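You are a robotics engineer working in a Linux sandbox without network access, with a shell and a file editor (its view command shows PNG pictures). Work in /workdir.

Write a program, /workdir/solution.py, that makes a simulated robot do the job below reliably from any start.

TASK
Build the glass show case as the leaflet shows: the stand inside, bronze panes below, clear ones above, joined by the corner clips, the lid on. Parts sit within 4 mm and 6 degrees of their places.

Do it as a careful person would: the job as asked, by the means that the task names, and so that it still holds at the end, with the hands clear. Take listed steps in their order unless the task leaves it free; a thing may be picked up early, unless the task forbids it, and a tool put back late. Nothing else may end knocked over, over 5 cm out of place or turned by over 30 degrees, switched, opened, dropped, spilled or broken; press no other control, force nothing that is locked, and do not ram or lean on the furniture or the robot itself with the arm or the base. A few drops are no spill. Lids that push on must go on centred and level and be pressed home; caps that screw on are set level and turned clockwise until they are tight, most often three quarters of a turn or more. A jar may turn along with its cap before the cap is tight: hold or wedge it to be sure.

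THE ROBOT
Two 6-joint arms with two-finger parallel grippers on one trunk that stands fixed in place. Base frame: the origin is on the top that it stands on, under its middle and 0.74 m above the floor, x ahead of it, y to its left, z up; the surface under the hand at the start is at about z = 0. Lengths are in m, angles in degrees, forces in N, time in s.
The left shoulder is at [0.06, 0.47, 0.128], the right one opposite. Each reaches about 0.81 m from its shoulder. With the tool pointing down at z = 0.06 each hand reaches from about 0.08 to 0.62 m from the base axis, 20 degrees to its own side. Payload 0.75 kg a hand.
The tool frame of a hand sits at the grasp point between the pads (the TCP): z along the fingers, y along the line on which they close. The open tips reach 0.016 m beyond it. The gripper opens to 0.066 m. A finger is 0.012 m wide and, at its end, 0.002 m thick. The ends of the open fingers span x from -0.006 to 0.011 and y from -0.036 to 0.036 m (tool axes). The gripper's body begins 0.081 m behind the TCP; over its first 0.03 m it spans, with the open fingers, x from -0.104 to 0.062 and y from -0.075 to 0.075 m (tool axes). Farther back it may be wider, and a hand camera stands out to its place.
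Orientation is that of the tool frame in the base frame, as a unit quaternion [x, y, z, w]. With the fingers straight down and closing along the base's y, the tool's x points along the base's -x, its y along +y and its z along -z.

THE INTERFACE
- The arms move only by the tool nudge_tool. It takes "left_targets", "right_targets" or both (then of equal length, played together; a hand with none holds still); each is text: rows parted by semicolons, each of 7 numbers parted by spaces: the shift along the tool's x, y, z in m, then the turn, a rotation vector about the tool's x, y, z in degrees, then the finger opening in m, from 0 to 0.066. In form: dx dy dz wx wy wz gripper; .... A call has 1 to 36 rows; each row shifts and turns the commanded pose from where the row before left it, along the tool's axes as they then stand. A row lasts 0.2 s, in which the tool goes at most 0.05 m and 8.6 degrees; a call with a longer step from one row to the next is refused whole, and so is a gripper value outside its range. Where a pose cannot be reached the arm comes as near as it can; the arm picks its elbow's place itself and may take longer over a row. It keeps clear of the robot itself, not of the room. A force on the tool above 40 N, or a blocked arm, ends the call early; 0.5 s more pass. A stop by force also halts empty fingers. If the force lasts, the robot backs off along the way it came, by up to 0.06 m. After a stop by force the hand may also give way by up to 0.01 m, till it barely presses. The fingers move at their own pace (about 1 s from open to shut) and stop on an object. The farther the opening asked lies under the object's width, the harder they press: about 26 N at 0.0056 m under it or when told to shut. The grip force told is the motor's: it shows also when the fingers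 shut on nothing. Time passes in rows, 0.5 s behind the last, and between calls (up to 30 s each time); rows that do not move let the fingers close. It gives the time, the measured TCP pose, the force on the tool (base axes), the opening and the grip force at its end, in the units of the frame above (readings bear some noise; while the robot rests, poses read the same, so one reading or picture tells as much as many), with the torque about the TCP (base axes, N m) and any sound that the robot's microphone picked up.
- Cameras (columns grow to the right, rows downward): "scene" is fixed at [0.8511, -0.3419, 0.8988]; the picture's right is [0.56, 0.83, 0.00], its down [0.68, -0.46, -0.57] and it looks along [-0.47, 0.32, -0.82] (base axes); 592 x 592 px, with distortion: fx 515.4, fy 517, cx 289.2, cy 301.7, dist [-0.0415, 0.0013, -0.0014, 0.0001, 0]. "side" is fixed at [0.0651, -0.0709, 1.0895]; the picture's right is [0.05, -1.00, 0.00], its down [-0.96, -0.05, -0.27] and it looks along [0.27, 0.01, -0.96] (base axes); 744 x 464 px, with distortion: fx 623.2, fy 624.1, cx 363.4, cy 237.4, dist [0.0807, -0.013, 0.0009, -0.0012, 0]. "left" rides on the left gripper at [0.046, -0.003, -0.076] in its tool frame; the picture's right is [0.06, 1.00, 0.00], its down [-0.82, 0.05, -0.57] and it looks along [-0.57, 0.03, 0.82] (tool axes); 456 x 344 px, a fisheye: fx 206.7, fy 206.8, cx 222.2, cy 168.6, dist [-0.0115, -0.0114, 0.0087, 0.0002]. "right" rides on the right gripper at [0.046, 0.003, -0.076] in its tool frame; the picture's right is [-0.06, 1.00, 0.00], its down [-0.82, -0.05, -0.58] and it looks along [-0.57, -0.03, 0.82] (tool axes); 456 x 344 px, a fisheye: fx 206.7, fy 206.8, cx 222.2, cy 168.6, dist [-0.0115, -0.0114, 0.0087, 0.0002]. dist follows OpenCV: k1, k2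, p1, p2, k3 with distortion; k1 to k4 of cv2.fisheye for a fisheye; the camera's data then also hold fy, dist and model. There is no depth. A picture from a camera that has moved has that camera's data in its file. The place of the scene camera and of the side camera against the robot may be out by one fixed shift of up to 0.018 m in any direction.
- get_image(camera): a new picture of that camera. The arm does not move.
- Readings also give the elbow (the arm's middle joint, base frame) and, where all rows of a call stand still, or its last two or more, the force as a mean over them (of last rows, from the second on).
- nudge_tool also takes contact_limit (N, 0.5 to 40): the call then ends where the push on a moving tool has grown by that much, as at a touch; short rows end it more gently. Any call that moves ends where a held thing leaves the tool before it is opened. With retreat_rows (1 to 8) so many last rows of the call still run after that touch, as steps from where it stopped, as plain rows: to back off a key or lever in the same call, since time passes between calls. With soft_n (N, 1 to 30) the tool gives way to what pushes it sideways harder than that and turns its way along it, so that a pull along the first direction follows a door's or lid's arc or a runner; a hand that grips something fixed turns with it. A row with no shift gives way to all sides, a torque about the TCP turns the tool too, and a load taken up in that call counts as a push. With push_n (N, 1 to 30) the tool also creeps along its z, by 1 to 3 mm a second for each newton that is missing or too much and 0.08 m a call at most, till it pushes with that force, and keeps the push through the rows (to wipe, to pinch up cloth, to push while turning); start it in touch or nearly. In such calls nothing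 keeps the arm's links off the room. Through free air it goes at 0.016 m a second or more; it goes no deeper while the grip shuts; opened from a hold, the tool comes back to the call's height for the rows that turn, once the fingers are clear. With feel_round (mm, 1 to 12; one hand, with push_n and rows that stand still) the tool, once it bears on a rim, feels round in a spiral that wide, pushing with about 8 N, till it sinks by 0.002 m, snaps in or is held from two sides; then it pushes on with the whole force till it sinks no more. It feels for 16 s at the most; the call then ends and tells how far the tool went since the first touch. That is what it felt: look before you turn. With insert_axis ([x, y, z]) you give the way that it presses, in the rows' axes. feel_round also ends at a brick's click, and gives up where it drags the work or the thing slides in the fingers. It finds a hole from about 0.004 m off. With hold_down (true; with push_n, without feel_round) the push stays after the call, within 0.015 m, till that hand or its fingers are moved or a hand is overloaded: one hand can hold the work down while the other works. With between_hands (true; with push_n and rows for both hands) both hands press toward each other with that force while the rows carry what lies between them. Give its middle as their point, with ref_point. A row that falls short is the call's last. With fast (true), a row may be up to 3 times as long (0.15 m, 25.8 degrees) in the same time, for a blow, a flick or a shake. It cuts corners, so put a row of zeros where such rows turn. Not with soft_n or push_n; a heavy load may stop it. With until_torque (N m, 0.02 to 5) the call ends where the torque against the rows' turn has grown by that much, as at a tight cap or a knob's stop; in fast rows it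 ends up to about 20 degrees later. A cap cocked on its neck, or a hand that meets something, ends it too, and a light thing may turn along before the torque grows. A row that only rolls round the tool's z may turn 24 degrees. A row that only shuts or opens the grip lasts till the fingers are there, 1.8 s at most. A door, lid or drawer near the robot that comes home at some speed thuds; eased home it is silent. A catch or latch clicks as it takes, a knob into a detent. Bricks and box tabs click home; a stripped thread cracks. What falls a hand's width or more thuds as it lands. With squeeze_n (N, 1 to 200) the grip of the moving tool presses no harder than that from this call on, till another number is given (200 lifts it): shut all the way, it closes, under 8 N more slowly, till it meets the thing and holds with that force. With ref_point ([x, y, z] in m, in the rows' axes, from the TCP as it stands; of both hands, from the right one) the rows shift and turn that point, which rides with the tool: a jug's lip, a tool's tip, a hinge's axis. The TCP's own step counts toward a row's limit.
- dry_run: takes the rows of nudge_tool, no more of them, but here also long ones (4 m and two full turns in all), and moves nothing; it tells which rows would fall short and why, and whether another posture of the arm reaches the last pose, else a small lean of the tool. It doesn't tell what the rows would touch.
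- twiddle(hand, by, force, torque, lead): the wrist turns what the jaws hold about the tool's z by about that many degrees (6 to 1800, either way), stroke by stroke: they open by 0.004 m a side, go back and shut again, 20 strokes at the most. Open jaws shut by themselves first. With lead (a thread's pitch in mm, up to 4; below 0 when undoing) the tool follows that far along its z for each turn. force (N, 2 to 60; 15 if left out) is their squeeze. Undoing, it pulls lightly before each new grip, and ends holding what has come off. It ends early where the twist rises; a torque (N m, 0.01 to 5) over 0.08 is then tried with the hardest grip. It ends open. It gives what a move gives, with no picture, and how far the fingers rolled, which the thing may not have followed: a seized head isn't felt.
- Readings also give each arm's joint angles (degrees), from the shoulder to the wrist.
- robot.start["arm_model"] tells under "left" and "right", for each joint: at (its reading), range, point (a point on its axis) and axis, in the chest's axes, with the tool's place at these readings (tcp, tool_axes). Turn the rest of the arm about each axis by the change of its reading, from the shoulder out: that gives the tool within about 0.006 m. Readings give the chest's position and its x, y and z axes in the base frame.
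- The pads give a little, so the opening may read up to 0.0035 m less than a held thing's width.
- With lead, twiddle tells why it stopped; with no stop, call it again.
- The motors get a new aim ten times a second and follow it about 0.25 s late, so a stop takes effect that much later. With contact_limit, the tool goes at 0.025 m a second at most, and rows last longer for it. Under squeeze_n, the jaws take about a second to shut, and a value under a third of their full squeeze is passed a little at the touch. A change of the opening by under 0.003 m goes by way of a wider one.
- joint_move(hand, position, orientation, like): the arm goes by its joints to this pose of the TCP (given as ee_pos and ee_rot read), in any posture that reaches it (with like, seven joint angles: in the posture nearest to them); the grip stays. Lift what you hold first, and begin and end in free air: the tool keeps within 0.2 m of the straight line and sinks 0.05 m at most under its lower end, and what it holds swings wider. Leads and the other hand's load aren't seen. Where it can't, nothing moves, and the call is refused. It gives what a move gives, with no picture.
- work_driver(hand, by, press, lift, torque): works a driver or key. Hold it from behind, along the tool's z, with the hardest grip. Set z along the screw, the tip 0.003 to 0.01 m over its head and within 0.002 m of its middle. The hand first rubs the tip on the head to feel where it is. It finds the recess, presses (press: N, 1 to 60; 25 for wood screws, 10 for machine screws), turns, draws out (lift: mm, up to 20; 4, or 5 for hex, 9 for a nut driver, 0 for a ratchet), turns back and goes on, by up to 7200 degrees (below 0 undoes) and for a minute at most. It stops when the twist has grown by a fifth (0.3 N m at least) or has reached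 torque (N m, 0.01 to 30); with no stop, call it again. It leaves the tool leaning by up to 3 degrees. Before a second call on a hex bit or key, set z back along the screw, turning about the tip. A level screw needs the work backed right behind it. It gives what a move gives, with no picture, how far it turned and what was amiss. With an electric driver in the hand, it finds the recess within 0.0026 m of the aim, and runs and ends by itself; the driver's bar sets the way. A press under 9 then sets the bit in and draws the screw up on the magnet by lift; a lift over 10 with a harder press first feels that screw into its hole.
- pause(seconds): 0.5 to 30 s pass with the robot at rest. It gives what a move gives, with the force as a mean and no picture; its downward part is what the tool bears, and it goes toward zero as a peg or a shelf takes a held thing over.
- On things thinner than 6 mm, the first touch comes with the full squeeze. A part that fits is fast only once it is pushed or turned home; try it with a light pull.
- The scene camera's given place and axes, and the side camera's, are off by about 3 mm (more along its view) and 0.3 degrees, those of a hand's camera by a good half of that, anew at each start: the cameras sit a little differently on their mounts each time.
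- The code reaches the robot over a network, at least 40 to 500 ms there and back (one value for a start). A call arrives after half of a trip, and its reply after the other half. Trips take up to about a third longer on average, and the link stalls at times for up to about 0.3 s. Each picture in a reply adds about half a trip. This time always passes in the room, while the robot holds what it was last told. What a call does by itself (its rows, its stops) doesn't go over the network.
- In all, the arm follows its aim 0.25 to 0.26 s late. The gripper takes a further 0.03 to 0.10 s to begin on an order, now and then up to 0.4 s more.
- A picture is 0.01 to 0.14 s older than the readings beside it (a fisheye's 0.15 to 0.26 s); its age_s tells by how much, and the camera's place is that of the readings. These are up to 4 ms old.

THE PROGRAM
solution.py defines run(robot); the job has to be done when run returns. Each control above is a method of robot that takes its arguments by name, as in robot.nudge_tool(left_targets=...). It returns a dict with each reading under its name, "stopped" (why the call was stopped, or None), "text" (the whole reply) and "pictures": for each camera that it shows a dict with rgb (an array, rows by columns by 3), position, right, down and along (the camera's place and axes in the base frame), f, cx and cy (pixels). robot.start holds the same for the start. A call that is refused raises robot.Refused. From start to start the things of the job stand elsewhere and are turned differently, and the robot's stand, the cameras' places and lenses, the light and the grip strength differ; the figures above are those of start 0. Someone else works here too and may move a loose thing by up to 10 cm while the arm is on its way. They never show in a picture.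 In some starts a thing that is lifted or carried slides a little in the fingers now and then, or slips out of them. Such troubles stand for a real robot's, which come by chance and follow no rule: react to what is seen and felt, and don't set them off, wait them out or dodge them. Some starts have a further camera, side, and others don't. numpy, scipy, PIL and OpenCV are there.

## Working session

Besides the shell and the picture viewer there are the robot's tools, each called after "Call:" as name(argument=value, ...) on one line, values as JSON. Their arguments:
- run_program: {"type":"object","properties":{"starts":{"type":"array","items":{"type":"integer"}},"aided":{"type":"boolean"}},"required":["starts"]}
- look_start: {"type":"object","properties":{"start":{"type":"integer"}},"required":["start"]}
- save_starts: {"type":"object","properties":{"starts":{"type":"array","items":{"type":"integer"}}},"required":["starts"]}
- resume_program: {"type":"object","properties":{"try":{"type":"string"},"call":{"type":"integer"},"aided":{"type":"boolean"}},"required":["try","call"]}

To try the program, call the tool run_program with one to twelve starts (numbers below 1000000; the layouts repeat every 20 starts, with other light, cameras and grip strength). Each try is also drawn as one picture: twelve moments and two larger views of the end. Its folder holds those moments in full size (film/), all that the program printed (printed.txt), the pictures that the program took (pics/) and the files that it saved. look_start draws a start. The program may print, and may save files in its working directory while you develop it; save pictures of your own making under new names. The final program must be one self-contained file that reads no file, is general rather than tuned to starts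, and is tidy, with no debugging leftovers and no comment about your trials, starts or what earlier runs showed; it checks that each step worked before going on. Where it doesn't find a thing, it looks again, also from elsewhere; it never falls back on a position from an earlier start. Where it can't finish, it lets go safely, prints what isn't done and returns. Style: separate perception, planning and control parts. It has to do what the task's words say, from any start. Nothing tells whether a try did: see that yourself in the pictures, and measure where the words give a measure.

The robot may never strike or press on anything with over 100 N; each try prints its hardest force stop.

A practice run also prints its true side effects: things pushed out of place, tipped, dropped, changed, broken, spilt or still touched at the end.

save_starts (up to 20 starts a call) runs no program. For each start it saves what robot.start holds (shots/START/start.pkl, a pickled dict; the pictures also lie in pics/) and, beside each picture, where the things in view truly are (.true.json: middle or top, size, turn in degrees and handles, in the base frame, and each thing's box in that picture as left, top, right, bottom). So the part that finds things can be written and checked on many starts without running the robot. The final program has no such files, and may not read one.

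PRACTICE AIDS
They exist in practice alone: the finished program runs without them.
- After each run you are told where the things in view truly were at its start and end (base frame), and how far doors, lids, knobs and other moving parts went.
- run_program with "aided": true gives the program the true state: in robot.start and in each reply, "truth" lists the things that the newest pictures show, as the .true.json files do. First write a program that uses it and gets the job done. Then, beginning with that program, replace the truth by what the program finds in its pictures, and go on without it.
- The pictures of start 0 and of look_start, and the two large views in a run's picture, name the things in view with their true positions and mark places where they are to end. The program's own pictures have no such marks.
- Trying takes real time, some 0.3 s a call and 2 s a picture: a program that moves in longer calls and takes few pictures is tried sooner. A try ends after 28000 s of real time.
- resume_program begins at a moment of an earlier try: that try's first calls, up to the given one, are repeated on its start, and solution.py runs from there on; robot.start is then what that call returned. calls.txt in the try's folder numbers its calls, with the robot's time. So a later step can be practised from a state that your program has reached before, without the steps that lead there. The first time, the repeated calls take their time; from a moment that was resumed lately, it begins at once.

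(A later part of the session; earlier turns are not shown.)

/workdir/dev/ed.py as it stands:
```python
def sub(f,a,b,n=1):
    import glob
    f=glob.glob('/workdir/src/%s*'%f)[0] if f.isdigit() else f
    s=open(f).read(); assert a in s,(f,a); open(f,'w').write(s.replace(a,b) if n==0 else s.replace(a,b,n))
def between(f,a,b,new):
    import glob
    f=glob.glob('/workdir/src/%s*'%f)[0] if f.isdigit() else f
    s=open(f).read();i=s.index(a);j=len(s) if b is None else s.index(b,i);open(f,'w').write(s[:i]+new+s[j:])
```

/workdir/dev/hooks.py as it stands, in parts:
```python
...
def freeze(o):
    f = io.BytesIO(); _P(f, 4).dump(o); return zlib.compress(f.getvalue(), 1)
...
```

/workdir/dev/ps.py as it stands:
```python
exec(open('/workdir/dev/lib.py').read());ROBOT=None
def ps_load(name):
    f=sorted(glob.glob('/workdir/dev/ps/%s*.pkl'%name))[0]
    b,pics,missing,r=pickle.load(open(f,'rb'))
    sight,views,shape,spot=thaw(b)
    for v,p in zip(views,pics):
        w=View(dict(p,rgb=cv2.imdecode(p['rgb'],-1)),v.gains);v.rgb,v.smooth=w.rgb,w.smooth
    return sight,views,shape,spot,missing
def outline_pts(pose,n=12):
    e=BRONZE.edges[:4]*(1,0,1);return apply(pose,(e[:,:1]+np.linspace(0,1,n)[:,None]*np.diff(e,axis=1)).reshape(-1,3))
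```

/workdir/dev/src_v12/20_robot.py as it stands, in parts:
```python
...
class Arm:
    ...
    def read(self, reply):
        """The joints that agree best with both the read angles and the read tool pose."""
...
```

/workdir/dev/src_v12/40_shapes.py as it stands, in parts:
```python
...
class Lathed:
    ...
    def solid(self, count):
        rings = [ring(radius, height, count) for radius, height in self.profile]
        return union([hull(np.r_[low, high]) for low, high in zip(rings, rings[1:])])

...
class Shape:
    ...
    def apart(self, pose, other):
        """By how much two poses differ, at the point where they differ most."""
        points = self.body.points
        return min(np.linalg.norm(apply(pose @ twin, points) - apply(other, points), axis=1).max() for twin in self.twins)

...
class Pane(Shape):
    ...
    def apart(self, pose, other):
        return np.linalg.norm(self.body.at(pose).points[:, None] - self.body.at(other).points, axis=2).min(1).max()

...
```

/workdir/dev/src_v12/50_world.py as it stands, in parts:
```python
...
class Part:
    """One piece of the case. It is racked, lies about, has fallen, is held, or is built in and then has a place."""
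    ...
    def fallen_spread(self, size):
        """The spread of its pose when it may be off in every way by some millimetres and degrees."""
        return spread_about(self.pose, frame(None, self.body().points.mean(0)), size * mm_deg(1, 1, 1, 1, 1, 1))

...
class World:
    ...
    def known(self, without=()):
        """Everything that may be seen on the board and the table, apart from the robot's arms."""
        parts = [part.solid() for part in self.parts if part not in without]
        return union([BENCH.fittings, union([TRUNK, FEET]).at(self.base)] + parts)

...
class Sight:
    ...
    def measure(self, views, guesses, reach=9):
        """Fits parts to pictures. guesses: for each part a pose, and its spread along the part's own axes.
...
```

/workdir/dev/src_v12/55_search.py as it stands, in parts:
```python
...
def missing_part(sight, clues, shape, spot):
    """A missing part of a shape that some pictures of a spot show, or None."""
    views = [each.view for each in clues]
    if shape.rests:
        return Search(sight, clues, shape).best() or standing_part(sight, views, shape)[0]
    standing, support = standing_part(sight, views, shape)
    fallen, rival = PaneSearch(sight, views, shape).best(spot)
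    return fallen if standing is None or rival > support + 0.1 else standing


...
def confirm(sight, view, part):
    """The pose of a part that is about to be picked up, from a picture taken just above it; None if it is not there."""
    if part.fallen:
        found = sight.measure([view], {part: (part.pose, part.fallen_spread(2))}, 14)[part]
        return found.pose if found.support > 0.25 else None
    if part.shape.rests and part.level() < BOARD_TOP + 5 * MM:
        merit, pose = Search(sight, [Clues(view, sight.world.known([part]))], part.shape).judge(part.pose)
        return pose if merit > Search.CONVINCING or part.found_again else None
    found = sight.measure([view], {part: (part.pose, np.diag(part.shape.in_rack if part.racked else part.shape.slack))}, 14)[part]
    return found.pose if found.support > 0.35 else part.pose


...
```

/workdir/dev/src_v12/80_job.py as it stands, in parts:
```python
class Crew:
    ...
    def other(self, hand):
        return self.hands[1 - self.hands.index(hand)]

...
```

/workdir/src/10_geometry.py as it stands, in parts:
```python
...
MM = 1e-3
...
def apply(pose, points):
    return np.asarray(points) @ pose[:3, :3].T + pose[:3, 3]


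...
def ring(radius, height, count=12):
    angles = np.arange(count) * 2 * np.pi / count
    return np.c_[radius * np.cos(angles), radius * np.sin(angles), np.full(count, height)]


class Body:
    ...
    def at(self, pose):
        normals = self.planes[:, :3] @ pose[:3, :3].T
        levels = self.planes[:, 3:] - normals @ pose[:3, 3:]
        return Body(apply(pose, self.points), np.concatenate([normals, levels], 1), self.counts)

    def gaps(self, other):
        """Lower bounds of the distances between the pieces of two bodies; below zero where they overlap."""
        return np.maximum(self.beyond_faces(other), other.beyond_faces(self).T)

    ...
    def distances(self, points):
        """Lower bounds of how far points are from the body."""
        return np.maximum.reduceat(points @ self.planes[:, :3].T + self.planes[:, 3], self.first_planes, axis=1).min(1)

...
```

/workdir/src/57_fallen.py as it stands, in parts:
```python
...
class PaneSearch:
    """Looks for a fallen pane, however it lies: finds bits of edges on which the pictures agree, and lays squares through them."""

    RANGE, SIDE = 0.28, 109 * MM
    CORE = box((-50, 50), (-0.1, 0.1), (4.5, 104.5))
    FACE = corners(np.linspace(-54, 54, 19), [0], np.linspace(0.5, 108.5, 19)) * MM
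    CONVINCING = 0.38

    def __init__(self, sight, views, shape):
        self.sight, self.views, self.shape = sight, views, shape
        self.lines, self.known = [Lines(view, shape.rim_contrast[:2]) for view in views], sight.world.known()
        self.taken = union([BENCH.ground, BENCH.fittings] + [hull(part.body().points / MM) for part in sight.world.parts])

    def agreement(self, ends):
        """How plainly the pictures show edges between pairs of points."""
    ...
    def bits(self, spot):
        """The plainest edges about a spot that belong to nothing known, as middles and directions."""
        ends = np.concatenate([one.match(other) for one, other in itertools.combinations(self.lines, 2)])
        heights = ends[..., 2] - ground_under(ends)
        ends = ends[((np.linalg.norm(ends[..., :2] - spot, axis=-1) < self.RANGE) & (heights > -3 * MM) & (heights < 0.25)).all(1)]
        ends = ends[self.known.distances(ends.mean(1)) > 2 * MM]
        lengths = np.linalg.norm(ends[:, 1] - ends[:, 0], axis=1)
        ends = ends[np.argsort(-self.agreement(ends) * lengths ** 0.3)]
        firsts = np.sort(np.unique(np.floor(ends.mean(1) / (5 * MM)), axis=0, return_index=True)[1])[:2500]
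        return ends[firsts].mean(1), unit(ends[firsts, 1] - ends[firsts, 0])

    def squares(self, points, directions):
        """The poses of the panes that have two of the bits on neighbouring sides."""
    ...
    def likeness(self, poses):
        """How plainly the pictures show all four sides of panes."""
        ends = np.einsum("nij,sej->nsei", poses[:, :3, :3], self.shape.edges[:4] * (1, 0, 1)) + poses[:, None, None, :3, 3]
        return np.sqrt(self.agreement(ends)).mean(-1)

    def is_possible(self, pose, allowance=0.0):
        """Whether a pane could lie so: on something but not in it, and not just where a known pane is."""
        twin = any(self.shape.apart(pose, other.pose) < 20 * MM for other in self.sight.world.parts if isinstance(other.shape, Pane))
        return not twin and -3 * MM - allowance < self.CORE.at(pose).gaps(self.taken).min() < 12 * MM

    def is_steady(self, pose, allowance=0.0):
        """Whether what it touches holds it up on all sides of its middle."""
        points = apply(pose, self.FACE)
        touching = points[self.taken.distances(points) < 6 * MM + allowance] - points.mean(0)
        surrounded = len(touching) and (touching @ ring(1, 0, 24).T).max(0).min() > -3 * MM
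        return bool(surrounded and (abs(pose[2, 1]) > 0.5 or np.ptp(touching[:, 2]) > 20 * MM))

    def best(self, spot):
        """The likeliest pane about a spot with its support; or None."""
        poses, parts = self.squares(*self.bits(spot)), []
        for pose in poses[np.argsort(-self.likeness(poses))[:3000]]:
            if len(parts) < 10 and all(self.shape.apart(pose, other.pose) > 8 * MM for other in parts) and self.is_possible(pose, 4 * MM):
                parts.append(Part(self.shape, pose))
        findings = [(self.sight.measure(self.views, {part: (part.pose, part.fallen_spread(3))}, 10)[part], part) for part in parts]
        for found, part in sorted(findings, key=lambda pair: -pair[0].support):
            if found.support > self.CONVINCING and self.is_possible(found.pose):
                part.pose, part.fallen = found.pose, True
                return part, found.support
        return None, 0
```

```bash
cd /workdir; python3 - <<'E'
exec(open('dev/ed.py').read())
between('57','    def is_possible(',None,'''    def is_possible(self, pose, allowance=0.0):
        """Whether a pane could lie so: on something but not in it, and not about where a known pane is."""
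        panes, middle = [part for part in self.sight.world.parts if isinstance(part.shape, Pane)], apply(pose, [self.shape.middle])
        twin = any(self.shape.apart(pose, other.pose) < 25 * MM or other.solid().distances(middle) < 4 * MM for other in panes)
        return not twin and -7 * MM - allowance < self.CORE.at(pose).gaps(self.taken).min() < 12 * MM

    def is_steady(self, pose, allowance=0.0):
        """Whether what it touches holds it up on all sides of its middle."""
        points = apply(pose, self.FACE)
        touching = points[self.taken.distances(points) < 6 * MM + allowance] - points.mean(0)
        surrounded = len(touching) and (touching @ ring(1, 0, 24).T).max(0).min() > -3 * MM
        return bool(surrounded and (abs(pose[2, 1]) > 0.5 or np.ptp(touching[:, 2]) > 20 * MM))

    def candidates(self, spot):
        """Poses that a pane about a spot may have, the likeliest first."""
        poses = self.squares(*self.bits(spot))
        poses = poses[np.argsort(-self.likeness(poses))]
        cells = np.floor(np.c_[(poses[:, :3, 3] + poses[:, :3, :3] @ self.shape.middle) / (4 * MM), np.abs(poses[:, :3, 1]) / 0.08])
        poses = poses[np.sort(np.unique(cells, axis=0, return_index=True)[1])[:4000]]
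        return (pose for pose in poses if self.is_steady(pose, 4 * MM) and self.is_possible(pose, 3 * MM))

    def best(self, spot):
        """The likeliest pane about a spot with its merit; or None."""
        tried, best, highest = [], None, self.CONVINCING
        fresh = (pose for pose in self.candidates(spot) if all(self.shape.apart(pose, other) > 8 * MM for other in tried))
        for pose in itertools.islice(fresh, 20):
            part = Part(self.shape, pose)
            found = self.sight.measure(self.views, {part: (pose, part.fallen_spread(3))}, 10)[part]
            tried += [pose, found.pose]
            merit = found.support * found.count / (found.count + 20) - 0.12 * (not self.is_steady(found.pose))
            if merit > highest and self.is_possible(found.pose):
                part.pose, part.fallen, best, highest = found.pose, True, part, merit
        return best, highest


''')
sub('57','CONVINCING = 0.38','CONVINCING = 0.47')
sub('57','self.known.distances(ends.mean(1)) > 2 * MM','self.known.distances(ends.mean(1)) > MM')
sub('55','return found.pose if found.support > 0.25 else None','return found.pose if found.support > 0.4 else None')
sub('55','return fallen if standing is None or rival > support + 0.1 else standing','return fallen if standing is None or (fallen and rival > support + 0.1) else standing')
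E
cat > dev/t35.py <<'E'
exec(open('/workdir/dev/ps.py').read())
names=[os.path.basename(f)[:-4] for f in sorted(glob.glob('dev/ps/*.pkl'))][int(sys.argv[1])::int(sys.argv[2])]
for name in names:
    sight,views,shape,spot,missing=ps_load(name);t=time.time()
    p,m=PaneSearch(sight,views,shape).best(spot);near=min([np.linalg.norm(c[:2]-spot) for c,_ in missing]+[1])
    if p is None: print(name[:7],'none near %.0f t %.0f'%(near/MM,time.time()-t),flush=True);continue
    c=apply(p.pose,shape.middle);err=min([np.linalg.norm(c-q) for q,_ in missing]+[1])
    print(name[:7],'TRUE' if err<.007 else 'GHOST','%.2f err %.0f near %.0f t %.0f'%(m,err/MM,near/MM,time.time()-t),(c/MM).round(),flush=True)
    if err<.007: pickle.dump(freeze((sight,p)),open('dev/ps/%s.found'%name[:7],'wb'))
E
(python3 dev/t35.py 0 2 > dev/t35_0.txt 2>&1 &  python3 dev/t35.py 1 2 > dev/t35_1.txt 2>&1 &); grep -n "def ground_under" -A6 src/*.py; grep -n "def level_grid" -A5 src/*.py; sleep 20; cat dev/t35_?.txt
```

```text
src/55_search.py:1:def ground_under(points):
src/55_search.py-2-    """The height of the board or the table under each point."""
src/55_search.py-3-    low, high = BENCH.RIM.min(0)[:2], BENCH.RIM.max(0)[:2]
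src/55_search.py-4-    return BOARD_TOP * ((points[..., :2] > low) & (points[..., :2] < high)).all(-1)
src/55_search.py-5-
src/55_search.py-6-
src/55_search.py-7-def settled(shape, pose):
src/55_search.py:68:def level_grid(centre, cell, half_x, half_y):
src/55_search.py-69-    x, y = np.meshgrid(np.arange(-half_x, half_x + 1), np.arange(-half_y, half_y + 1))
src/55_search.py-70-    return centre + cell * np.stack([x, y, 0 * x], -1)
src/55_search.py-71-
src/55_search.py-72-
src/55_search.py-73-class Search:
503_070 none near 108 t 9
503_105 none near 455 t 9
503_085 none near 310 t 10
503_128 none near 297 t 7
```

```bash
cd /workdir; ls src dev | head -100; wc -l src/*.py; pgrep -af t35; cat dev/t35_0.txt dev/t35_1.txt | awk '{print $2}' | sort | uniq -c | head; head -20 dev/t35_0.txt
```

```text
dev:
base.py
bench.py
clipP.pkl
cliptest.py
crops.py
cuetest.py
depth.py
det.py
det2.py
drops.py
e1.py
e2.py
e3.py
e4.py
ed.py
enters.pkl
enters.py
f493.pkl
fails.py
feat.py
feat2.py
featfit.py
featfit2.py
final_v1.py
held_LID.pkl
heldtest.py
holdjumps.py
hooks.py
ikfit.py
inhand.py
jumps.py
kin.py
lagfit.py
lessons.py
lessons2.py
lib.py
lib_old.py
lifttest.py
logger.py
meas.py
mk.sh
mkres.py
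mkviews.py
mon.sh
monte.py
paneplan.py
perview.py
pic.py
pix.py
pixplot.py
plan.py
plan1.py
pp.py
ps
ps.py
ps_extract.py
ps_list.py
redet.py
relook.py
remeas.py
res.py
servo.py
slideR.pkl
slidedata.pkl
slidedata.py
slideprof.py
slideprof2.py
slides.py
slidetest.py
slipview.py
src_old
src_v1
src_v10
src_v11
src_v12
src_v2
src_v3
src_v4
src_v5
src_v6
src_v7
src_v8
src_v9
standprior.py
t.py
t10.py
t11.py
t12.py
t13.py
t14.py
t2.py
t20.py
t21.py
t22.py
t3.py
t30.py
t31.py
t32.py
t33.py
   173 src/10_geometry.py
   173 src/20_robot.py
   286 src/30_tracker.py
   313 src/40_shapes.py
   268 src/50_world.py
   251 src/55_search.py
   126 src/57_fallen.py
   121 src/60_planning.py
   232 src/65_choices.py
    81 src/67_salvage.py
   273 src/70_control.py
   441 src/80_job.py
  2738 total
      1 TRUE
     13 none
503_070 none near 108 t 9
503_105 none near 455 t 9
503_140 none near 342 t 15
503_239 none near 30 t 10
503_323 none near 50 t 8
503_355 none near 204 t 10
503_390 none near 362 t 8
```

```bash
cd /workdir; cat src/80_job.py
```

```text
class Crew:
    """Takes the two hands through free air, and takes pictures with them."""

    def __init__(self, robot):
        base = locate_robot(robot)
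        self.world, self.hands = World(base), []
        self.hands += [Hand(robot, side, base, self.hands) for side in SIDES]
        self.sight = Sight(robot, self.world, self.hands)
        self.viewpoints = collections.deque(maxlen=5)

    def other(self, hand):
        return self.hands[1 - self.hands.index(hand)]

    def obstacles(self, hand):
        return union([self.world.obstacles([hand.part]), self.other(hand).outline()])

    def room(self, hand):
        load = None if hand.part is None else hand.part.shape.body.at(hand.hold)
        return Room(hand, self.obstacles(hand), max(hand.width, hand.opening), load)

    def go(self, hand, choices, insist=True):
        """Takes the arm to the first of some postures to which there is a way."""
        room = self.room(hand)
        for joints in itertools.islice((joints for joints in choices if joints is not None), 6):
            route = room.route(hand.joints, joints)
            if route is not None:
                return hand.follow(route)
        if insist and self.other(hand).part is None and self.park(self.other(hand)):
            return self.go(hand, choices, False)
        raise Trouble(f"there is no free way for the {hand.side} arm")

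    def park(self, hand):
        """Takes an arm out of the way; tells whether it had to move."""
        parked = np.radians([-5 if hand.side == "left" else 5, -35, 125, 0, 80, 0])
        moving = travel(hand.joints, parked) > 0.02
        if moving:
            self.go(hand, [parked], False)
        return moving

    def make_way(self, hand, tools):
        """Parks the other arm unless it is well clear of this one, and of its load, at all these tool poses."""
        other = self.other(hand)
        bodies = [hand.outline(joints) for joints in map(hand.model.solve, tools) if joints is not None]
        bodies += [hand.part.shape.body.at(tool @ hand.hold) for tool in tools if hand.part is not None]
        if any(body.gaps(other.outline()).min() < 35 * MM for body in bodies):
            self.park(other)

    def rise_clear(self, hand):
        """Lifts a hand straight up, as little as will free it."""
        room, tool = self.room(hand), hand.tool()
        rises = [(height, hand.model.solve(raised(tool, height))) for height in np.arange(0, 0.1, 0.015)]
        costs = [(np.maximum(8 * MM - room.gaps(joints), 0).sum() + 0.05 * height, height) for height, joints in rises if joints is not None]
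        if costs and min(costs)[1] > 0:
            hand.glide([raised(tool, min(costs)[1])])

    def inspect(self, spots, distances=(0.22, 0.28), elevations=(50, 66, 84)):
        """Pictures of some spots on one side of the case, each from another direction."""
        hand, views = self.hands[int(spots[0][1] < 0)], []
        hand.opening = WIDE_OPEN
        for x, y in spots:
            target = np.array([x, y, 0.03])
            ways = [(effort + sameness(target, hand.model.camera(joints), self.viewpoints), joints)
                    for effort, joints in vantages(hand, self.room(hand), target, distances, elevations, 12)]
            if ways:
                self.go(hand, [joints for _, joints in cheapest_first(ways)])
                views.append(self.sight.look(hand))
                self.viewpoints.append(views[-1].pose)
        return views

    def explore(self):
        """Calibrates both arms over the bench, and finds the loose parts at the board's two ends."""
        for hand in self.hands:
            hand.synchronise()
            self.sight.look(hand)
        views = []
        for hand, side in zip(self.hands, (1, -1)):
            self.park(self.other(hand))
            views += self.inspect([(0.02, 0.14 * side)])
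            views += self.inspect([(x, 0.36 * side) for x in (0.13, 0, 0.06)])
        find_missing(self.sight, views)

    def search(self):
        """Looks for the missing parts: closely where they were last seen, and then all over the table."""
        missed = [part.body().points.mean(0)[:2] for part in self.world.forgotten[::-1] if self.world.lacks(part.shape)][:1]
        near, pane = missed[0] if missed else (0, 0.36), isinstance(self.world.lacking()[0], Pane)
        spots = sorted(corners((-0.16, 0.04, 0.24), (-0.46, -0.28, -0.09, 0.09, 0.28, 0.46)), key=lambda spot: np.linalg.norm(spot - near))
        if pane:
            rounds = [([spot] * 6, (0.22, 0.28, 0.34), (40, 54, 70)) for spot in missed + spots[:4]]
        else:
            rounds = [([spot] * 4, (0.18, 0.22, 0.28), (40, 54, 70)) for spot in missed] + [([spot] * 3,) for spot in spots]
        for arguments in rounds:
            with contextlib.suppress(Trouble):
                find_missing(self.sight, self.inspect(*arguments), arguments[0][0])
            if not self.world.lacking():
                return
        raise Hopeless(f"a {self.world.lacking()[0].name} cannot be found")


# ======================================================================================
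# The job
# ======================================================================================

class Builder(Crew):
    """Does the leaflet's steps, checks each, and goes on after those that fail."""

    HOVER = 7 * MM
    PATIENCE = 24

    def fetch(self, part, hand, grip):
        """Picks a part up, after a last look at it from just above."""
        hand.opening = opening_for(part.shape, grip)
        rise = headroom(part.top(), part.pose @ grip.tool, hand.opening)
        self.make_way(hand, [raised(part.pose @ grip.tool, height) for height in (0, 0.06)])
        self.go(hand, [posture(hand, raised(part.pose @ grip.tool, rise))])
        pose = confirm(self.sight, self.sight.look(hand), part)
        if pose is None:
            self.world.forget(part)
            raise Trouble(f"the {part.shape.name} is not where it was")
        part.pose, tool = pose, pose @ grip.tool
        self.world.untouched.discard(part)
        try:
            hand.reach([raised(tool, rise - 8 * MM), tool], 2 * MM)
            hand.close_on(part, grip)
        except Trouble:
            for each in [part] + self.world.lying_near(part, 0.1):
                self.world.forget(each)
            raise
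        self.lift(hand)

    def lift(self, hand):
        """Lifts what was just gripped, a pane first just clear of its slot. What lies badly in the fingers is put back."""
        part, tool, pose = hand.part, hand.tool(), hand.part.pose
        for height in (part.shape.depth + 7 * MM, LIFT) if isinstance(part.shape, Pane) else (LIFT,):
            hand.reach([raised(tool, height)], 6 * MM, 7 * MM)
            if not self.holds_well(hand) and len(part.failures) < 2:
                hand.lower(tool)
                part.pose = pose
                self.let_go(hand)
                self.world.forget(part)
                raise Trouble(f"the {part.shape.name} lay badly in the fingers")

    def holds_well(self, hand):
        part, view = hand.part, self.sight.look(hand)
        if isinstance(part.shape, Pane):
            hand.grasp(part, hand.grip, raised(part.pose, -slide_of_pane(view, hand)))
            part.recognised = True
        else:
            self.measure_held(hand, [view], {})
        return hand.feels(hand.grip) and part.recognised and hand.off_centre() < part.shape.off_centre

    def scoop_up(self, part, rescue, run_up):
        """Takes a fallen pane by an edge. It comes to lie along the pads as it is lifted."""
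        hand, scoop = rescue.hand, rescue.scoop
        hand.opening, part.pose = scoop.opening, rescue.edge
        self.make_way(hand, [part.pose @ run_up, rescue.way_out])
        self.go(hand, [posture(hand, raised(part.pose @ run_up, height)) for height in (8 * MM, 0)])
        pose = confirm(self.sight, self.sight.look(hand), part)
        if pose is None:
            raise Trouble(f"the {part.shape.name} is not where it was")
        hand.reach([pose @ run_up], MM)
        hand.glide([pose @ scoop.tool], 3 * MM)
        hand.set_opening(0, 2)
        if hand.width < 2 * MM:
            hand.set_opening(scoop.opening)
            hand.glide([pose @ run_up])
            raise Trouble(f"the fingers missed the {part.shape.name}")
        hand.grasp(part, scoop.grip, hand.tool() @ inverse(scoop.grip.tool))
        hand.glide([rescue.way_out])

    def slide_along(self, drag):
        """Sets the fingertips on a pane that lies flat, and slides it."""
        hand, press = drag.hand, -5 * MM
        hand.opening = 0.03
        self.make_way(hand, [drag.start, drag.end])
        self.go(hand, [posture(hand, raised(drag.start, 0.03))])
        hand.glide([raised(drag.start, press), raised(drag.end, press)])
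        hand.glide([raised(hand.tool(), 0.03)])

    def salvage(self, part):
        """Picks a fallen pane up, or else slides it to where that can be done; tells whether there was a way."""
        salvage = Salvage(self.world, self.hands, part)
        rescue = salvage.rescue(part.pose)
        drag = None if rescue else salvage.drag()
        if rescue is None and drag is None:
            return False
        try:
            if rescue:
                self.scoop_up(part, rescue, salvage.run_up(rescue.scoop))
            else:
                self.slide_along(drag)
                part.pose = drag.end @ inverse(drag.start) @ part.pose
                raise Trouble(f"the {part.shape.name} had to be slid to where it can be taken")
        finally:
            if part.holder is None:
                self.world.forget(part)
        return True

    def pass_over(self, part, passing, taker, grip):
        """Hands a part from one hand to the other in mid-air."""
        giver = passing.giver
        self.make_way(giver, [passing.pose @ inverse(giver.hold)])
        self.go(giver, [posture(giver, passing.pose @ inverse(giver.hold))])
        self.sight.look(giver)
        taker.opening = opening_for(part.shape, grip)
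        self.go(taker, [posture(taker, part.pose @ grip.tool @ shift(0, 0, -STAND_OFF))])
        view = self.sight.look(taker)
        spread = spread_about(part.pose, part.pose @ grip.tool, mm_deg(2.5, 2.5, 2.5, 1.2, 1.2, 1.2))
        found = self.sight.measure([view], {part: (part.pose, spread)}, 16)[part]
        if found.support < 0.15:
            raise Trouble(f"the {taker.side} hand does not see the {part.shape.name} that it is to take")
        error = found.pose @ inverse(part.pose)
        try:
            taker.reach([found.pose @ grip.tool @ shift(0, 0, -back) for back in (STAND_OFF - 10 * MM, 0)], 2 * MM)
            taker.close_on(part, grip, error)
        finally:
            free = giver if part.holder is taker else taker
            free.release(part.shape.play + 6 * MM)
            free.glide([free.tool() @ shift(0, 0, -STAND_OFF)], 6 * MM)

    def guesses(self, hand, place):
        """Where the parts that will bear the held one are taken to be, and how surely."""
        return {part: (part.place, np.diag(part.shape.slack)) for part, _ in self.world.bearers(hand.part.shape, place)}

    def measure_held(self, hand, views, others):
        """Measures how the part lies in the hand, whose own picture comes first, and some other parts along with it."""
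        part = hand.part
        findings = measure_in_hand(self.sight, views, hand, others)
        for each, found in findings.items():
            each.pose = found.pose
        hand.hold, part.recognised = inverse(hand.tool()) @ part.pose, findings[part].support > 0.28

    def watch(self, hand, place, unlike):
        """Brings the other hand's camera to where it best sees the held part come to a place; gives its pose."""
        watcher, part, hover = self.other(hand), hand.part, raised(place, hand.part.shape.depth + self.HOVER)
        tool = hover @ inverse(hand.hold)
        opaque = [part.shape.solid.at(hover)] if part.shape.opaque else []
        murky = [each.solid() for each in self.world.parts if each.shape is BRONZE and each is not part]
        hiders = union([self.world.hiders([part]), fingers(round(hand.width / MM)).at(tool)] + opaque + murky)
        guesses, camera = {part: (hover, hand.spread_of_part()), **self.guesses(hand, place)}, tool @ hand.model.seat()
        doubts = [(each.shape, at, np.linalg.inv(spread @ spread.T) + 0.3 * hand.lens.information(camera, each.shape, at, hiders))
                  for each, (at, spread) in guesses.items()]
        low, high = (hand.outline(hand.model.solve(pose @ inverse(hand.hold))) for pose in (place, hover))
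        room = Room(watcher, union([self.obstacles(watcher), low]), WIDE_OPEN)
        watcher.opening = WIDE_OPEN
        mouth = apply(raised(place, part.shape.depth), part.shape.keys)
        self.go(watcher, watching(watcher, room, union([hiders, high]), mouth, doubts, unlike))
        return watcher.model.camera(watcher.joints)

    def survey(self, hand, place):
        """Measures the held part and its bearers with both hands' cameras; gives the pose in which it will sit."""
        views = [self.sight.look(each) for each in (hand, self.other(hand))]
        self.measure_held(hand, views, self.guesses(hand, place))
        return self.world.seat_for(hand.part.shape, place)

    def line_up(self, hand, place, seat, entry):
        """Brings the held part over its opening, ready for the stroke; gives its seat as last seen."""
        for _ in range(3):
            tool, keys = seat @ entry.touch @ inverse(hand.hold), apply(hand.hold, hand.part.shape.keys)
            far = np.abs(hand.misses(raised(tool, self.HOVER), keys)).max() > 3 * MM
            if far:
                hand.glide([raised(tool, self.HOVER)], free=True)
            hand.line_up(tool, keys, 0.6 * MM)
            if not far:
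                break
            seat = self.survey(hand, place)
        return seat

    def enter(self, hand, place, seat, entry):
        """Takes the held part into its opening and presses it home; tells whether it sits."""
        part, shape = hand.part, hand.part.shape
        middle = shape.keys.mean(0)
        hand.stroke(apply(seat @ entry.touch, middle)[2] - entry.dip, apply(hand.hold, middle))
        if entry.path:
            hand.glide([seat @ pose @ inverse(hand.hold) for pose in entry.path], 3 * MM)
        if part.height_over(seat) > shape.depth - 4 * MM:
            return False
        for press in (2.5 * MM, 5 * MM):
            hand.glide([raised(seat, -press) @ inverse(hand.hold)], 3 * MM)
            seat = self.survey(hand, place)
            if not 2 * MM < part.height_over(seat) < shape.depth - 5 * MM:
                break
        return part.recognised and part.height_over(seat) < 2 * MM

    def true_up(self, hand, place):
        """Brings a seated part, and with it those that bear it, upright and over its place."""
        part, push = hand.part, np.zeros(6)
        for _ in range(3):
            if part.sideways_of(place) < part.shape.leeway or not self.guesses(hand, place):
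                break
            push = 0.5 * (push + offset(part.pose, place) * (1, 1, 0, 0, 0, 1))
            hand.glide([nudged(raised(place, -1.5 * MM), push) @ inverse(hand.hold)], 2 * MM)
            self.survey(hand, place)

    def approach(self, hand, place):
        """Carries the held part to a little way over its opening."""
        hover = raised(place @ hand.part.shape.entry(0).touch, self.HOVER) @ inverse(hand.hold)
        self.make_way(hand, [raised(hover, height) for height in (-0.02, 0.04)])
        self.go(hand, [posture(hand, raised(hover, height)) for height in (22 * MM, 14 * MM)])

    def insert(self, hand, place):
        """Puts the held part into a place, trying in several ways and watching from more than one side."""
        part, shape, planned, cameras = hand.part, hand.part.shape, hand.hold, []
        self.approach(hand, place)
        for attempt in range(6):
            if attempt % 2 == 0:
                cameras.append(self.watch(hand, place, cameras))
            seat, entry = self.survey(hand, place), shape.entry(attempt)
            part.tired = not hand.feels(hand.grip)
            if part.tired or np.linalg.norm(offset(planned, hand.hold)[3:]) > 10 * DEG:
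                raise Trouble(f"the {shape.name} has slid in the fingers")
            seat = self.line_up(hand, place, seat, entry)
            if self.enter(hand, place, seat, entry):
                return self.true_up(hand, place)
            clear = raised(seat, shape.depth + self.HOVER) @ inverse(hand.hold)
            hand.glide([raised(hand.tool(), clear[2, 3] - hand.tool()[2, 3] + 4 * MM),
                        raised(seat @ shape.entry(attempt + 1).touch, self.HOVER) @ inverse(hand.hold)], free=True)
        part.tired = True
        raise Trouble(f"the {shape.name} would not go in")

    def set_down(self, hand, pose):
        """Lowers the held part until it bears on the board or the table."""
        planned = hand.hold
        self.make_way(hand, [raised(pose @ inverse(planned), height) for height in (0, 0.06)])
        self.go(hand, [posture(hand, raised(pose @ inverse(planned), LIFT))])
        hold = hand.hold if self.holds_well(hand) else planned
        hand.lower(raised(pose @ inverse(hold), -2 * MM))
        hand.part.pose = shift(*(hand.part.pose - pose)[:2, 3], 0) @ pose

    def let_go(self, hand):
        part = hand.part
        hand.release(part.shape.play)
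        hand.reach([raised(hand.tool(), headroom(part.top(), hand.tool(), hand.opening))], 6 * MM, 7 * MM)

    def check(self, part):
        """Looks with both hands at a part that was just built in; if it does not sit, it is to be taken again."""
        views = [self.sight.look(hand) for hand in self.hands]
        fits = [self.sight.measure(views, {part: (pose, np.diag(2 * part.shape.slack))})[part] for pose in (part.pose, part.place)]
        found = max(fits, key=lambda each: each.support)
        part.pose = found.pose
        if found.support < 0.15:
            self.world.forget(part)
            raise Trouble(f"the {part.shape.name} has left its place")
        if part.height_over(part.place) > 4 * MM and len(part.failures) < 3:
            part.place = None
            raise Trouble(f"the {part.shape.name} does not sit")

    def deliver(self, part, transfer):
        hand = transfer.hand
        if transfer.final or not part.shape.rests:
            place = hand.right_way_up(transfer.goal)
            self.insert(hand, place)
            part.place, part.racked = (place, False) if transfer.final else (None, True)
        else:
            self.set_down(hand, transfer.goal)
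        self.let_go(hand)
        if transfer.final:
            self.check(part)

    def plan(self, shape):
        """The part to move next, and how: one of the shape that comes next, or one that has to be put away first."""
        held = [hand.part for hand in self.hands if hand.part is not None]
        if held and (held[0].tired or held[0].shape is not shape or self.world.lacking()):
            held[0].tired = False
            return held[0], Planner(self.world, self.hands, held[0]).put_away()
        spare = [part for part in self.world.spare(shape) if not part.fallen]
        if not spare:
            return self.world.spare(shape)[0], NO_WAY
        part, transfer = choose(self.world, self.hands, held or spare)
        stuck = transfer.hand is None and shape.rests and not held
        return make_room(self.world, self.hands, part) if stuck else (part, transfer)

    def advance(self, shape):
        """Moves one part."""
        part, transfer = self.plan(shape)
        if transfer.hand is None:
            part.tired = part.holder is not None
            if part.holder is None:
                self.world.forget(part)
            raise Trouble(f"there is no way to move the {part.shape.name}")
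        try:
            if part.holder is None:
                self.fetch(part, *(transfer.passing[:2] if transfer.passing else transfer[1:3]))
            if transfer.passing:
                self.pass_over(part, transfer.passing, transfer.hand, transfer.grip)
            self.deliver(part, transfer)
        except Trouble:
            again = any(np.allclose(earlier.goal, transfer.goal) for earlier in part.failures)
            part.tired = part.holder is not None and (part.tired or again)
            part.failures.append(transfer)
            raise

    def recover(self):
        """Notes what the hands no longer hold, and lifts them clear."""
        for hand in self.hands:
            if hand.has_lost_part():
                self.world.forget(hand.part)
                hand.release(0.02)
            self.rise_clear(hand)

    def build(self):
        self.explore()
        for _ in range(self.PATIENCE):
            try:
                self.recover()
                while (shape := self.world.next_shape()) is not None:
                    free = all(hand.part is None for hand in self.hands)
                    if free and self.world.lacking():
                        self.search()
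                    elif not (free and any(self.salvage(part) for part in self.world.spare(shape) if part.fallen)):
                        self.advance(shape)
                return
            except Trouble as trouble:
                print(f"Setback: {trouble}.")
        raise Hopeless("too many steps have failed")

    def finish(self):
        """Puts down whatever is still held, and takes both hands away from the work."""
        with contextlib.suppress(Trouble):
            self.recover()
        for hand in self.hands:
            if hand.part is not None:
                with contextlib.suppress(Trouble):
                    hand.part.tired = True
                    self.advance(hand.part.shape)
        for hand in self.hands:
            with contextlib.suppress(Trouble):
                self.park(hand)


def run(robot):
    builder = None
    try:
        builder = Builder(robot)
        builder.build()
    except (Trouble, Hopeless) as reason:
        print(f"Giving up: {reason}.")
    if builder is not None:
        builder.finish()
    left = [(shape, builder.world.open_places(shape) if builder else shape.places) for shape in BUILD_ORDER]
    left = [f"{len(places)} x {shape.name}" for shape, places in left if places]
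    print("Not built in: " + ", ".join(left) + "." if left else "The show case is built.")
```

```bash
cd /workdir; cat src/67_salvage.py src/57_fallen.py
```

```text
Rescue = collections.namedtuple("Rescue", "cost hand scoop edge way_out")
Drag = collections.namedtuple("Drag", "hand start end")


class Salvage(Planner):
    """Chooses how to get a fallen pane back into a hand."""

    RUN_UP = 26 * MM

    def edges(self, pose):
        """A pane's pose described with each of its edges as the top one, and with its y upward."""
        upward = pose @ QUARTERS[2 * int(pose[2, 1] < 0)]
        return [upward @ about(self.shape.middle, turn(EY, k * np.pi / 2)) for k in range(4)]

    def run_up(self, scoop):
        """The tool's pose, in the pane's frame, from which a finger sets out to pass under the edge."""
        return shift(*-self.RUN_UP * scoop.way_in) @ scoop.tool

    def approaches(self, pose):
        """The scoops for which there is room at a pane in this pose, the best first."""
        ways = []
        for hand, edge, scoop in itertools.product(self.hands, self.edges(pose), list(self.shape.scoops())):
            tools = [edge @ scoop.tool, edge @ self.run_up(scoop)]
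            postures = [posture(hand, tool) for tool in tools if tool[2, 2] < 0.1]
            if postures and all(joints is not None for joints in postures):
                clearance = min(map(Room(hand, self.obstacles, scoop.opening).clearance, postures))
                if clearance > 0.5 * MM:
                    ways.append(Rescue(scoop.cost + awkwardness(postures[0]) + 2 * MM / clearance, hand, scoop, edge, None))
        return cheapest_first(ways)

    def way_out(self, rescue):
        """The nearest tool pose at which the gripped pane hangs free, after a straight pull upward or along its face; or None."""
        hand, tool, hold = rescue.hand, rescue.edge @ rescue.scoop.tool, inverse(rescue.scoop.grip.tool)
        room, ways = Room(hand, self.obstacles, 0.01), []
        for direction in (EZ, unit(2 * EZ + rescue.edge[:3, 2]), unit(EZ + 2 * rescue.edge[:3, 2]), rescue.edge[:3, 2]):
            for distance in np.arange(0.02, 0.18, 0.015):
                step = shift(*distance * direction)
                as_it_lies, as_held = (self.shape.body.at(step @ pose).gaps(self.obstacles).min() for pose in (rescue.edge, tool @ hold))
                joints = posture(hand, step @ tool)
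                if joints is None or room.clearance(joints) < 0 or max(as_it_lies, as_held) < -3 * MM:
                    break
                if as_held > 18 * MM:
                    ways.append((distance, step @ tool))
        return cheapest_first(ways)[0][1] if ways else None

    def rescue(self, pose):
        """The best way to take a pane in this pose so that it can then be built in or racked; or None."""
        goals, ways = self.world.open_places(self.shape) + self.world.free_slots(), []
        for way in self.approaches(pose)[:60]:
            onward = self.best([(self.reluctance(way.hand, way.scoop.grip, np.eye(4)), way.hand, way.scoop.grip)], goals, True)
            ways.append(way._replace(cost=way.cost + 0.3 * min(onward.cost, 20), way_out=self.way_out(way)))
        return next((way for way in cheapest_first(ways) if way.way_out is not None), None)

    def slides(self):
        """The steps by which a level pane can be slid until something stops it or it juts well out over the board's edge."""
        middle, steps = apply(self.part.pose, self.shape.middle), []
        for direction in ring(1, 0, 16):
            step = np.zeros(3)
            while (ground_under(middle + step + 0.005 * direction + 0.024 * NORMALS).all() and np.linalg.norm(step) < 0.25
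                   and self.shape.body.at(shift(*step + 0.012 * direction + 3 * MM * EZ) @ self.part.pose).gaps(self.obstacles).min() > 0):
                step = step + 0.005 * direction
            steps.append(step)
        return sorted((step for step in steps if np.linalg.norm(step) > 0.012), key=np.linalg.norm)

    def drag(self):
        """A way to slide a level pane, with the fingertips on it, to where it can be taken; or None."""
        middle = apply(self.part.pose, self.shape.middle)
        tips = [shift(*middle) @ turn(EZ, yaw * DEG) @ turn(EY, (180 - lean) * DEG) @ shift(0, 0, -18.7 * MM)
                for lean in (0, 25) for yaw in range(0, 360, 30)]
        for step in self.slides() if abs(self.part.pose[2, 1]) > 0.9 else ():
            ways = []
            for hand, tool in itertools.product(self.hands, tips):
                room = Room(hand, self.obstacles, 0.03)
                path = [posture(hand, raised(shift(*share * step) @ tool, height)) for share in (0, 0.5, 1) for height in (0, 0.03)]
                if all(joints is not None and room.clearance(joints) > 2 * MM for joints in path):
                    ways.append((max(map(awkwardness, path)) + tool[2, 2], Drag(hand, tool, shift(*step) @ tool)))
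            if ways and self.rescue(shift(*step) @ self.part.pose) is not None:
                return cheapest_first(ways)[0][1]
        return None


class Lines:
    """The edges in one picture: for each pixel how plain an edge is there and the plane through the eye in which it lies,
    and for each straight stretch the lines of sight through its ends."""

    def __init__(self, view, tint):
        self.view, self.eye, logs = view, view.pose[:3, 3], np.log(view.smooth + 10)
        dx, dy = (cv2.Sobel(logs, -1, *order) / 8 for order in ((1, 0), (0, 1)))
        doubled = cv2.GaussianBlur(np.dstack([(dx * dx - dy * dy).mean(-1), (2 * dx * dy).mean(-1)]), (0, 0), 1.2)
        strength, angle = np.linalg.norm(doubled, axis=-1), np.arctan2(doubled[..., 1], doubled[..., 0]) / 2
        pixels = np.stack(np.meshgrid(*map(np.arange, view.size)), -1)
        rays = view.rays(pixels)
        self.normals = unit(np.cross(rays, view.rays(pixels + np.dstack([-np.sin(angle), np.cos(angle)]))))
        self.seen = np.array([view.sees(self.eye + 0.2 * row) for row in rays])
        self.weights = self.seen * strength / (strength + 0.015 ** 2)
        layers = 80 * (logs.mean(-1) - 2.3), 180 * np.linalg.norm(tints(view.smooth) - tint, axis=-1)
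        found = [cv2.createLineSegmentDetector(scale=1, quant=0.8).detect(layer.clip(0, 255).astype(np.uint8))[0] for layer in layers]
        ends = np.concatenate([np.reshape([] if each is None else each, (-1, 2, 2)) for each in found])
        ends = view.rays(ends[np.linalg.norm(ends[:, 0] - ends[:, 1], axis=1) > 12])
        self.stretches = ends[view.sees(self.eye + 0.2 * ends.mean(1))]
        self.planes = unit(np.cross(self.stretches[:, 0], self.stretches[:, 1]))

    def at(self, points):
        columns, rows = np.moveaxis(np.clip(np.rint(self.view.project(points)), 0, self.view.size - 1).astype(int), -1, 0)
        return self.seen[rows, columns], self.weights[rows, columns], self.normals[rows, columns]

    def cut_by(self, other):
        """For each pair of stretches in two pictures, where the ends of this one lie if both show the same edge."""
        depths = (other.planes @ (other.eye - self.eye))[:, None] / (np.einsum("aei,bi->abe", self.stretches, other.planes) + 1e-9)
        return self.eye + depths.clip(0, 2)[..., None] * self.stretches[:, None]

    def match(self, other):
        """The ends of all the edges in space that could make a stretch in both pictures."""
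        crossing = np.cross(self.planes[:, None], other.planes)
        here, there, directions = self.cut_by(other), other.cut_by(self).swapaxes(0, 1), unit(crossing)
        one, two = (np.sort(np.einsum("abei,abi->abe", ends, directions), -1) for ends in (here, there))
        shared = np.stack([np.maximum(one, two)[..., 0], np.minimum(one, two)[..., 1]], -1)
        good = (np.diff(shared)[..., 0] > 14 * MM) & (np.maximum(np.diff(one), np.diff(two))[..., 0] < 0.125)
        good &= np.linalg.norm(crossing, axis=-1) > 0.15
        here, directions = here[good, 0], directions[good]
        return here[:, None] + (shared[good] - (here * directions).sum(1, keepdims=True))[..., None] * directions[:, None]


class PaneSearch:
    """Looks for a fallen pane, however it lies: finds bits of edges on which the pictures agree, and lays squares through them."""

    RANGE, SIDE = 0.28, 109 * MM
    CORE = box((-50, 50), (-0.1, 0.1), (4.5, 104.5))
    FACE = corners(np.linspace(-54, 54, 19), [0], np.linspace(0.5, 108.5, 19)) * MM
    CONVINCING = 0.47

    def __init__(self, sight, views, shape):
        self.sight, self.views, self.shape = sight, views, shape
        self.lines, self.known = [Lines(view, shape.rim_contrast[:2]) for view in views], sight.world.known()
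        self.taken = union([BENCH.ground, BENCH.fittings] + [hull(part.body().points / MM) for part in sight.world.parts])

    def agreement(self, ends):
        """How plainly the pictures show edges between pairs of points."""
        points = ends[..., :1, :] + np.linspace(0.08, 0.92, 8)[:, None] * np.diff(ends, axis=-2)
        directions, total, count = unit(np.diff(ends, axis=-2)), 0, 0
        for seen, weights, normals in (lines.at(points) for lines in self.lines):
            total, count = total + weights * np.exp(-((normals * directions).sum(-1) / 0.15) ** 2), count + seen
        return (total / (0.5 * count + 0.5 * len(self.lines))).mean(-1)

    def bits(self, spot):
        """The plainest edges about a spot that belong to nothing known, as middles and directions."""
        ends = np.concatenate([one.match(other) for one, other in itertools.combinations(self.lines, 2)])
        heights = ends[..., 2] - ground_under(ends)
        ends = ends[((np.linalg.norm(ends[..., :2] - spot, axis=-1) < self.RANGE) & (heights > -3 * MM) & (heights < 0.25)).all(1)]
        ends = ends[self.known.distances(ends.mean(1)) > MM]
        lengths = np.linalg.norm(ends[:, 1] - ends[:, 0], axis=1)
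        ends = ends[np.argsort(-self.agreement(ends) * lengths ** 0.3)]
        firsts = np.sort(np.unique(np.floor(ends.mean(1) / (5 * MM)), axis=0, return_index=True)[1])[:2500]
        return ends[firsts].mean(1), unit(ends[firsts, 1] - ends[firsts, 0])

    def squares(self, points, directions):
        """The poses of the panes that have two of the bits on neighbouring sides."""
        one, other = np.nonzero(np.triu(np.abs(directions @ directions.T) < 0.1))
        normals = unit(np.cross(directions[one], directions[other]))
        axes = np.stack([directions[one], normals, np.cross(directions[one], normals)], -1)
        steps = np.einsum("ni,nij->nj", points[other] - points[one], axes)
        good = (np.abs(steps[:, 1]) < 3 * MM) & (np.abs(np.abs(steps[:, ::2]) - 0.06) < 0.052).all(1)
        axes, steps, poses = axes[good], steps[good], np.tile(np.eye(4), (good.sum(), 1, 1))
        poses[:, :3, 3] = points[one[good]] + axes[..., 0] * (steps[:, :1] - np.sign(steps[:, :1]) * self.SIDE / 2)
        poses[:, :3, :3] = axes * np.c_[np.ones(len(axes)), np.sign(steps[:, [2, 2]])][:, None]
        return poses

    def likeness(self, poses):
        """How plainly the pictures show all four sides of panes."""
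        ends = np.einsum("nij,sej->nsei", poses[:, :3, :3], self.shape.edges[:4] * (1, 0, 1)) + poses[:, None, None, :3, 3]
        return np.sqrt(self.agreement(ends)).mean(-1)

    def is_possible(self, pose, allowance=0.0):
        """Whether a pane could lie so: on something but not in it, and not about where a known pane is."""
        panes, middle = [part for part in self.sight.world.parts if isinstance(part.shape, Pane)], apply(pose, [self.shape.middle])
        twin = any(self.shape.apart(pose, other.pose) < 25 * MM or other.solid().distances(middle) < 4 * MM for other in panes)
        return not twin and -7 * MM - allowance < self.CORE.at(pose).gaps(self.taken).min() < 12 * MM

    def is_steady(self, pose, allowance=0.0):
        """Whether what it touches holds it up on all sides of its middle."""
        points = apply(pose, self.FACE)
        touching = points[self.taken.distances(points) < 6 * MM + allowance] - points.mean(0)
        surrounded = len(touching) and (touching @ ring(1, 0, 24).T).max(0).min() > -3 * MM
        return bool(surrounded and (abs(pose[2, 1]) > 0.5 or np.ptp(touching[:, 2]) > 20 * MM))

    def candidates(self, spot):
        """Poses that a pane about a spot may have, the likeliest first."""
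        poses = self.squares(*self.bits(spot))
        poses = poses[np.argsort(-self.likeness(poses))]
        cells = np.floor(np.c_[(poses[:, :3, 3] + poses[:, :3, :3] @ self.shape.middle) / (4 * MM), np.abs(poses[:, :3, 1]) / 0.08])
        poses = poses[np.sort(np.unique(cells, axis=0, return_index=True)[1])[:4000]]
        return (pose for pose in poses if self.is_steady(pose, 4 * MM) and self.is_possible(pose, 3 * MM))

    def best(self, spot):
        """The likeliest pane about a spot with its merit; or None."""
        tried, best, highest = [], None, self.CONVINCING
        fresh = (pose for pose in self.candidates(spot) if all(self.shape.apart(pose, other) > 8 * MM for other in tried))
        for pose in itertools.islice(fresh, 20):
            part = Part(self.shape, pose)
            found = self.sight.measure(self.views, {part: (pose, part.fallen_spread(3))}, 10)[part]
            tried += [pose, found.pose]
            merit = found.support * found.count / (found.count + 20) - 0.12 * (not self.is_steady(found.pose))
            if merit > highest and self.is_possible(found.pose):
                part.pose, part.fallen, best, highest = found.pose, True, part, merit
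        return best, highest
```

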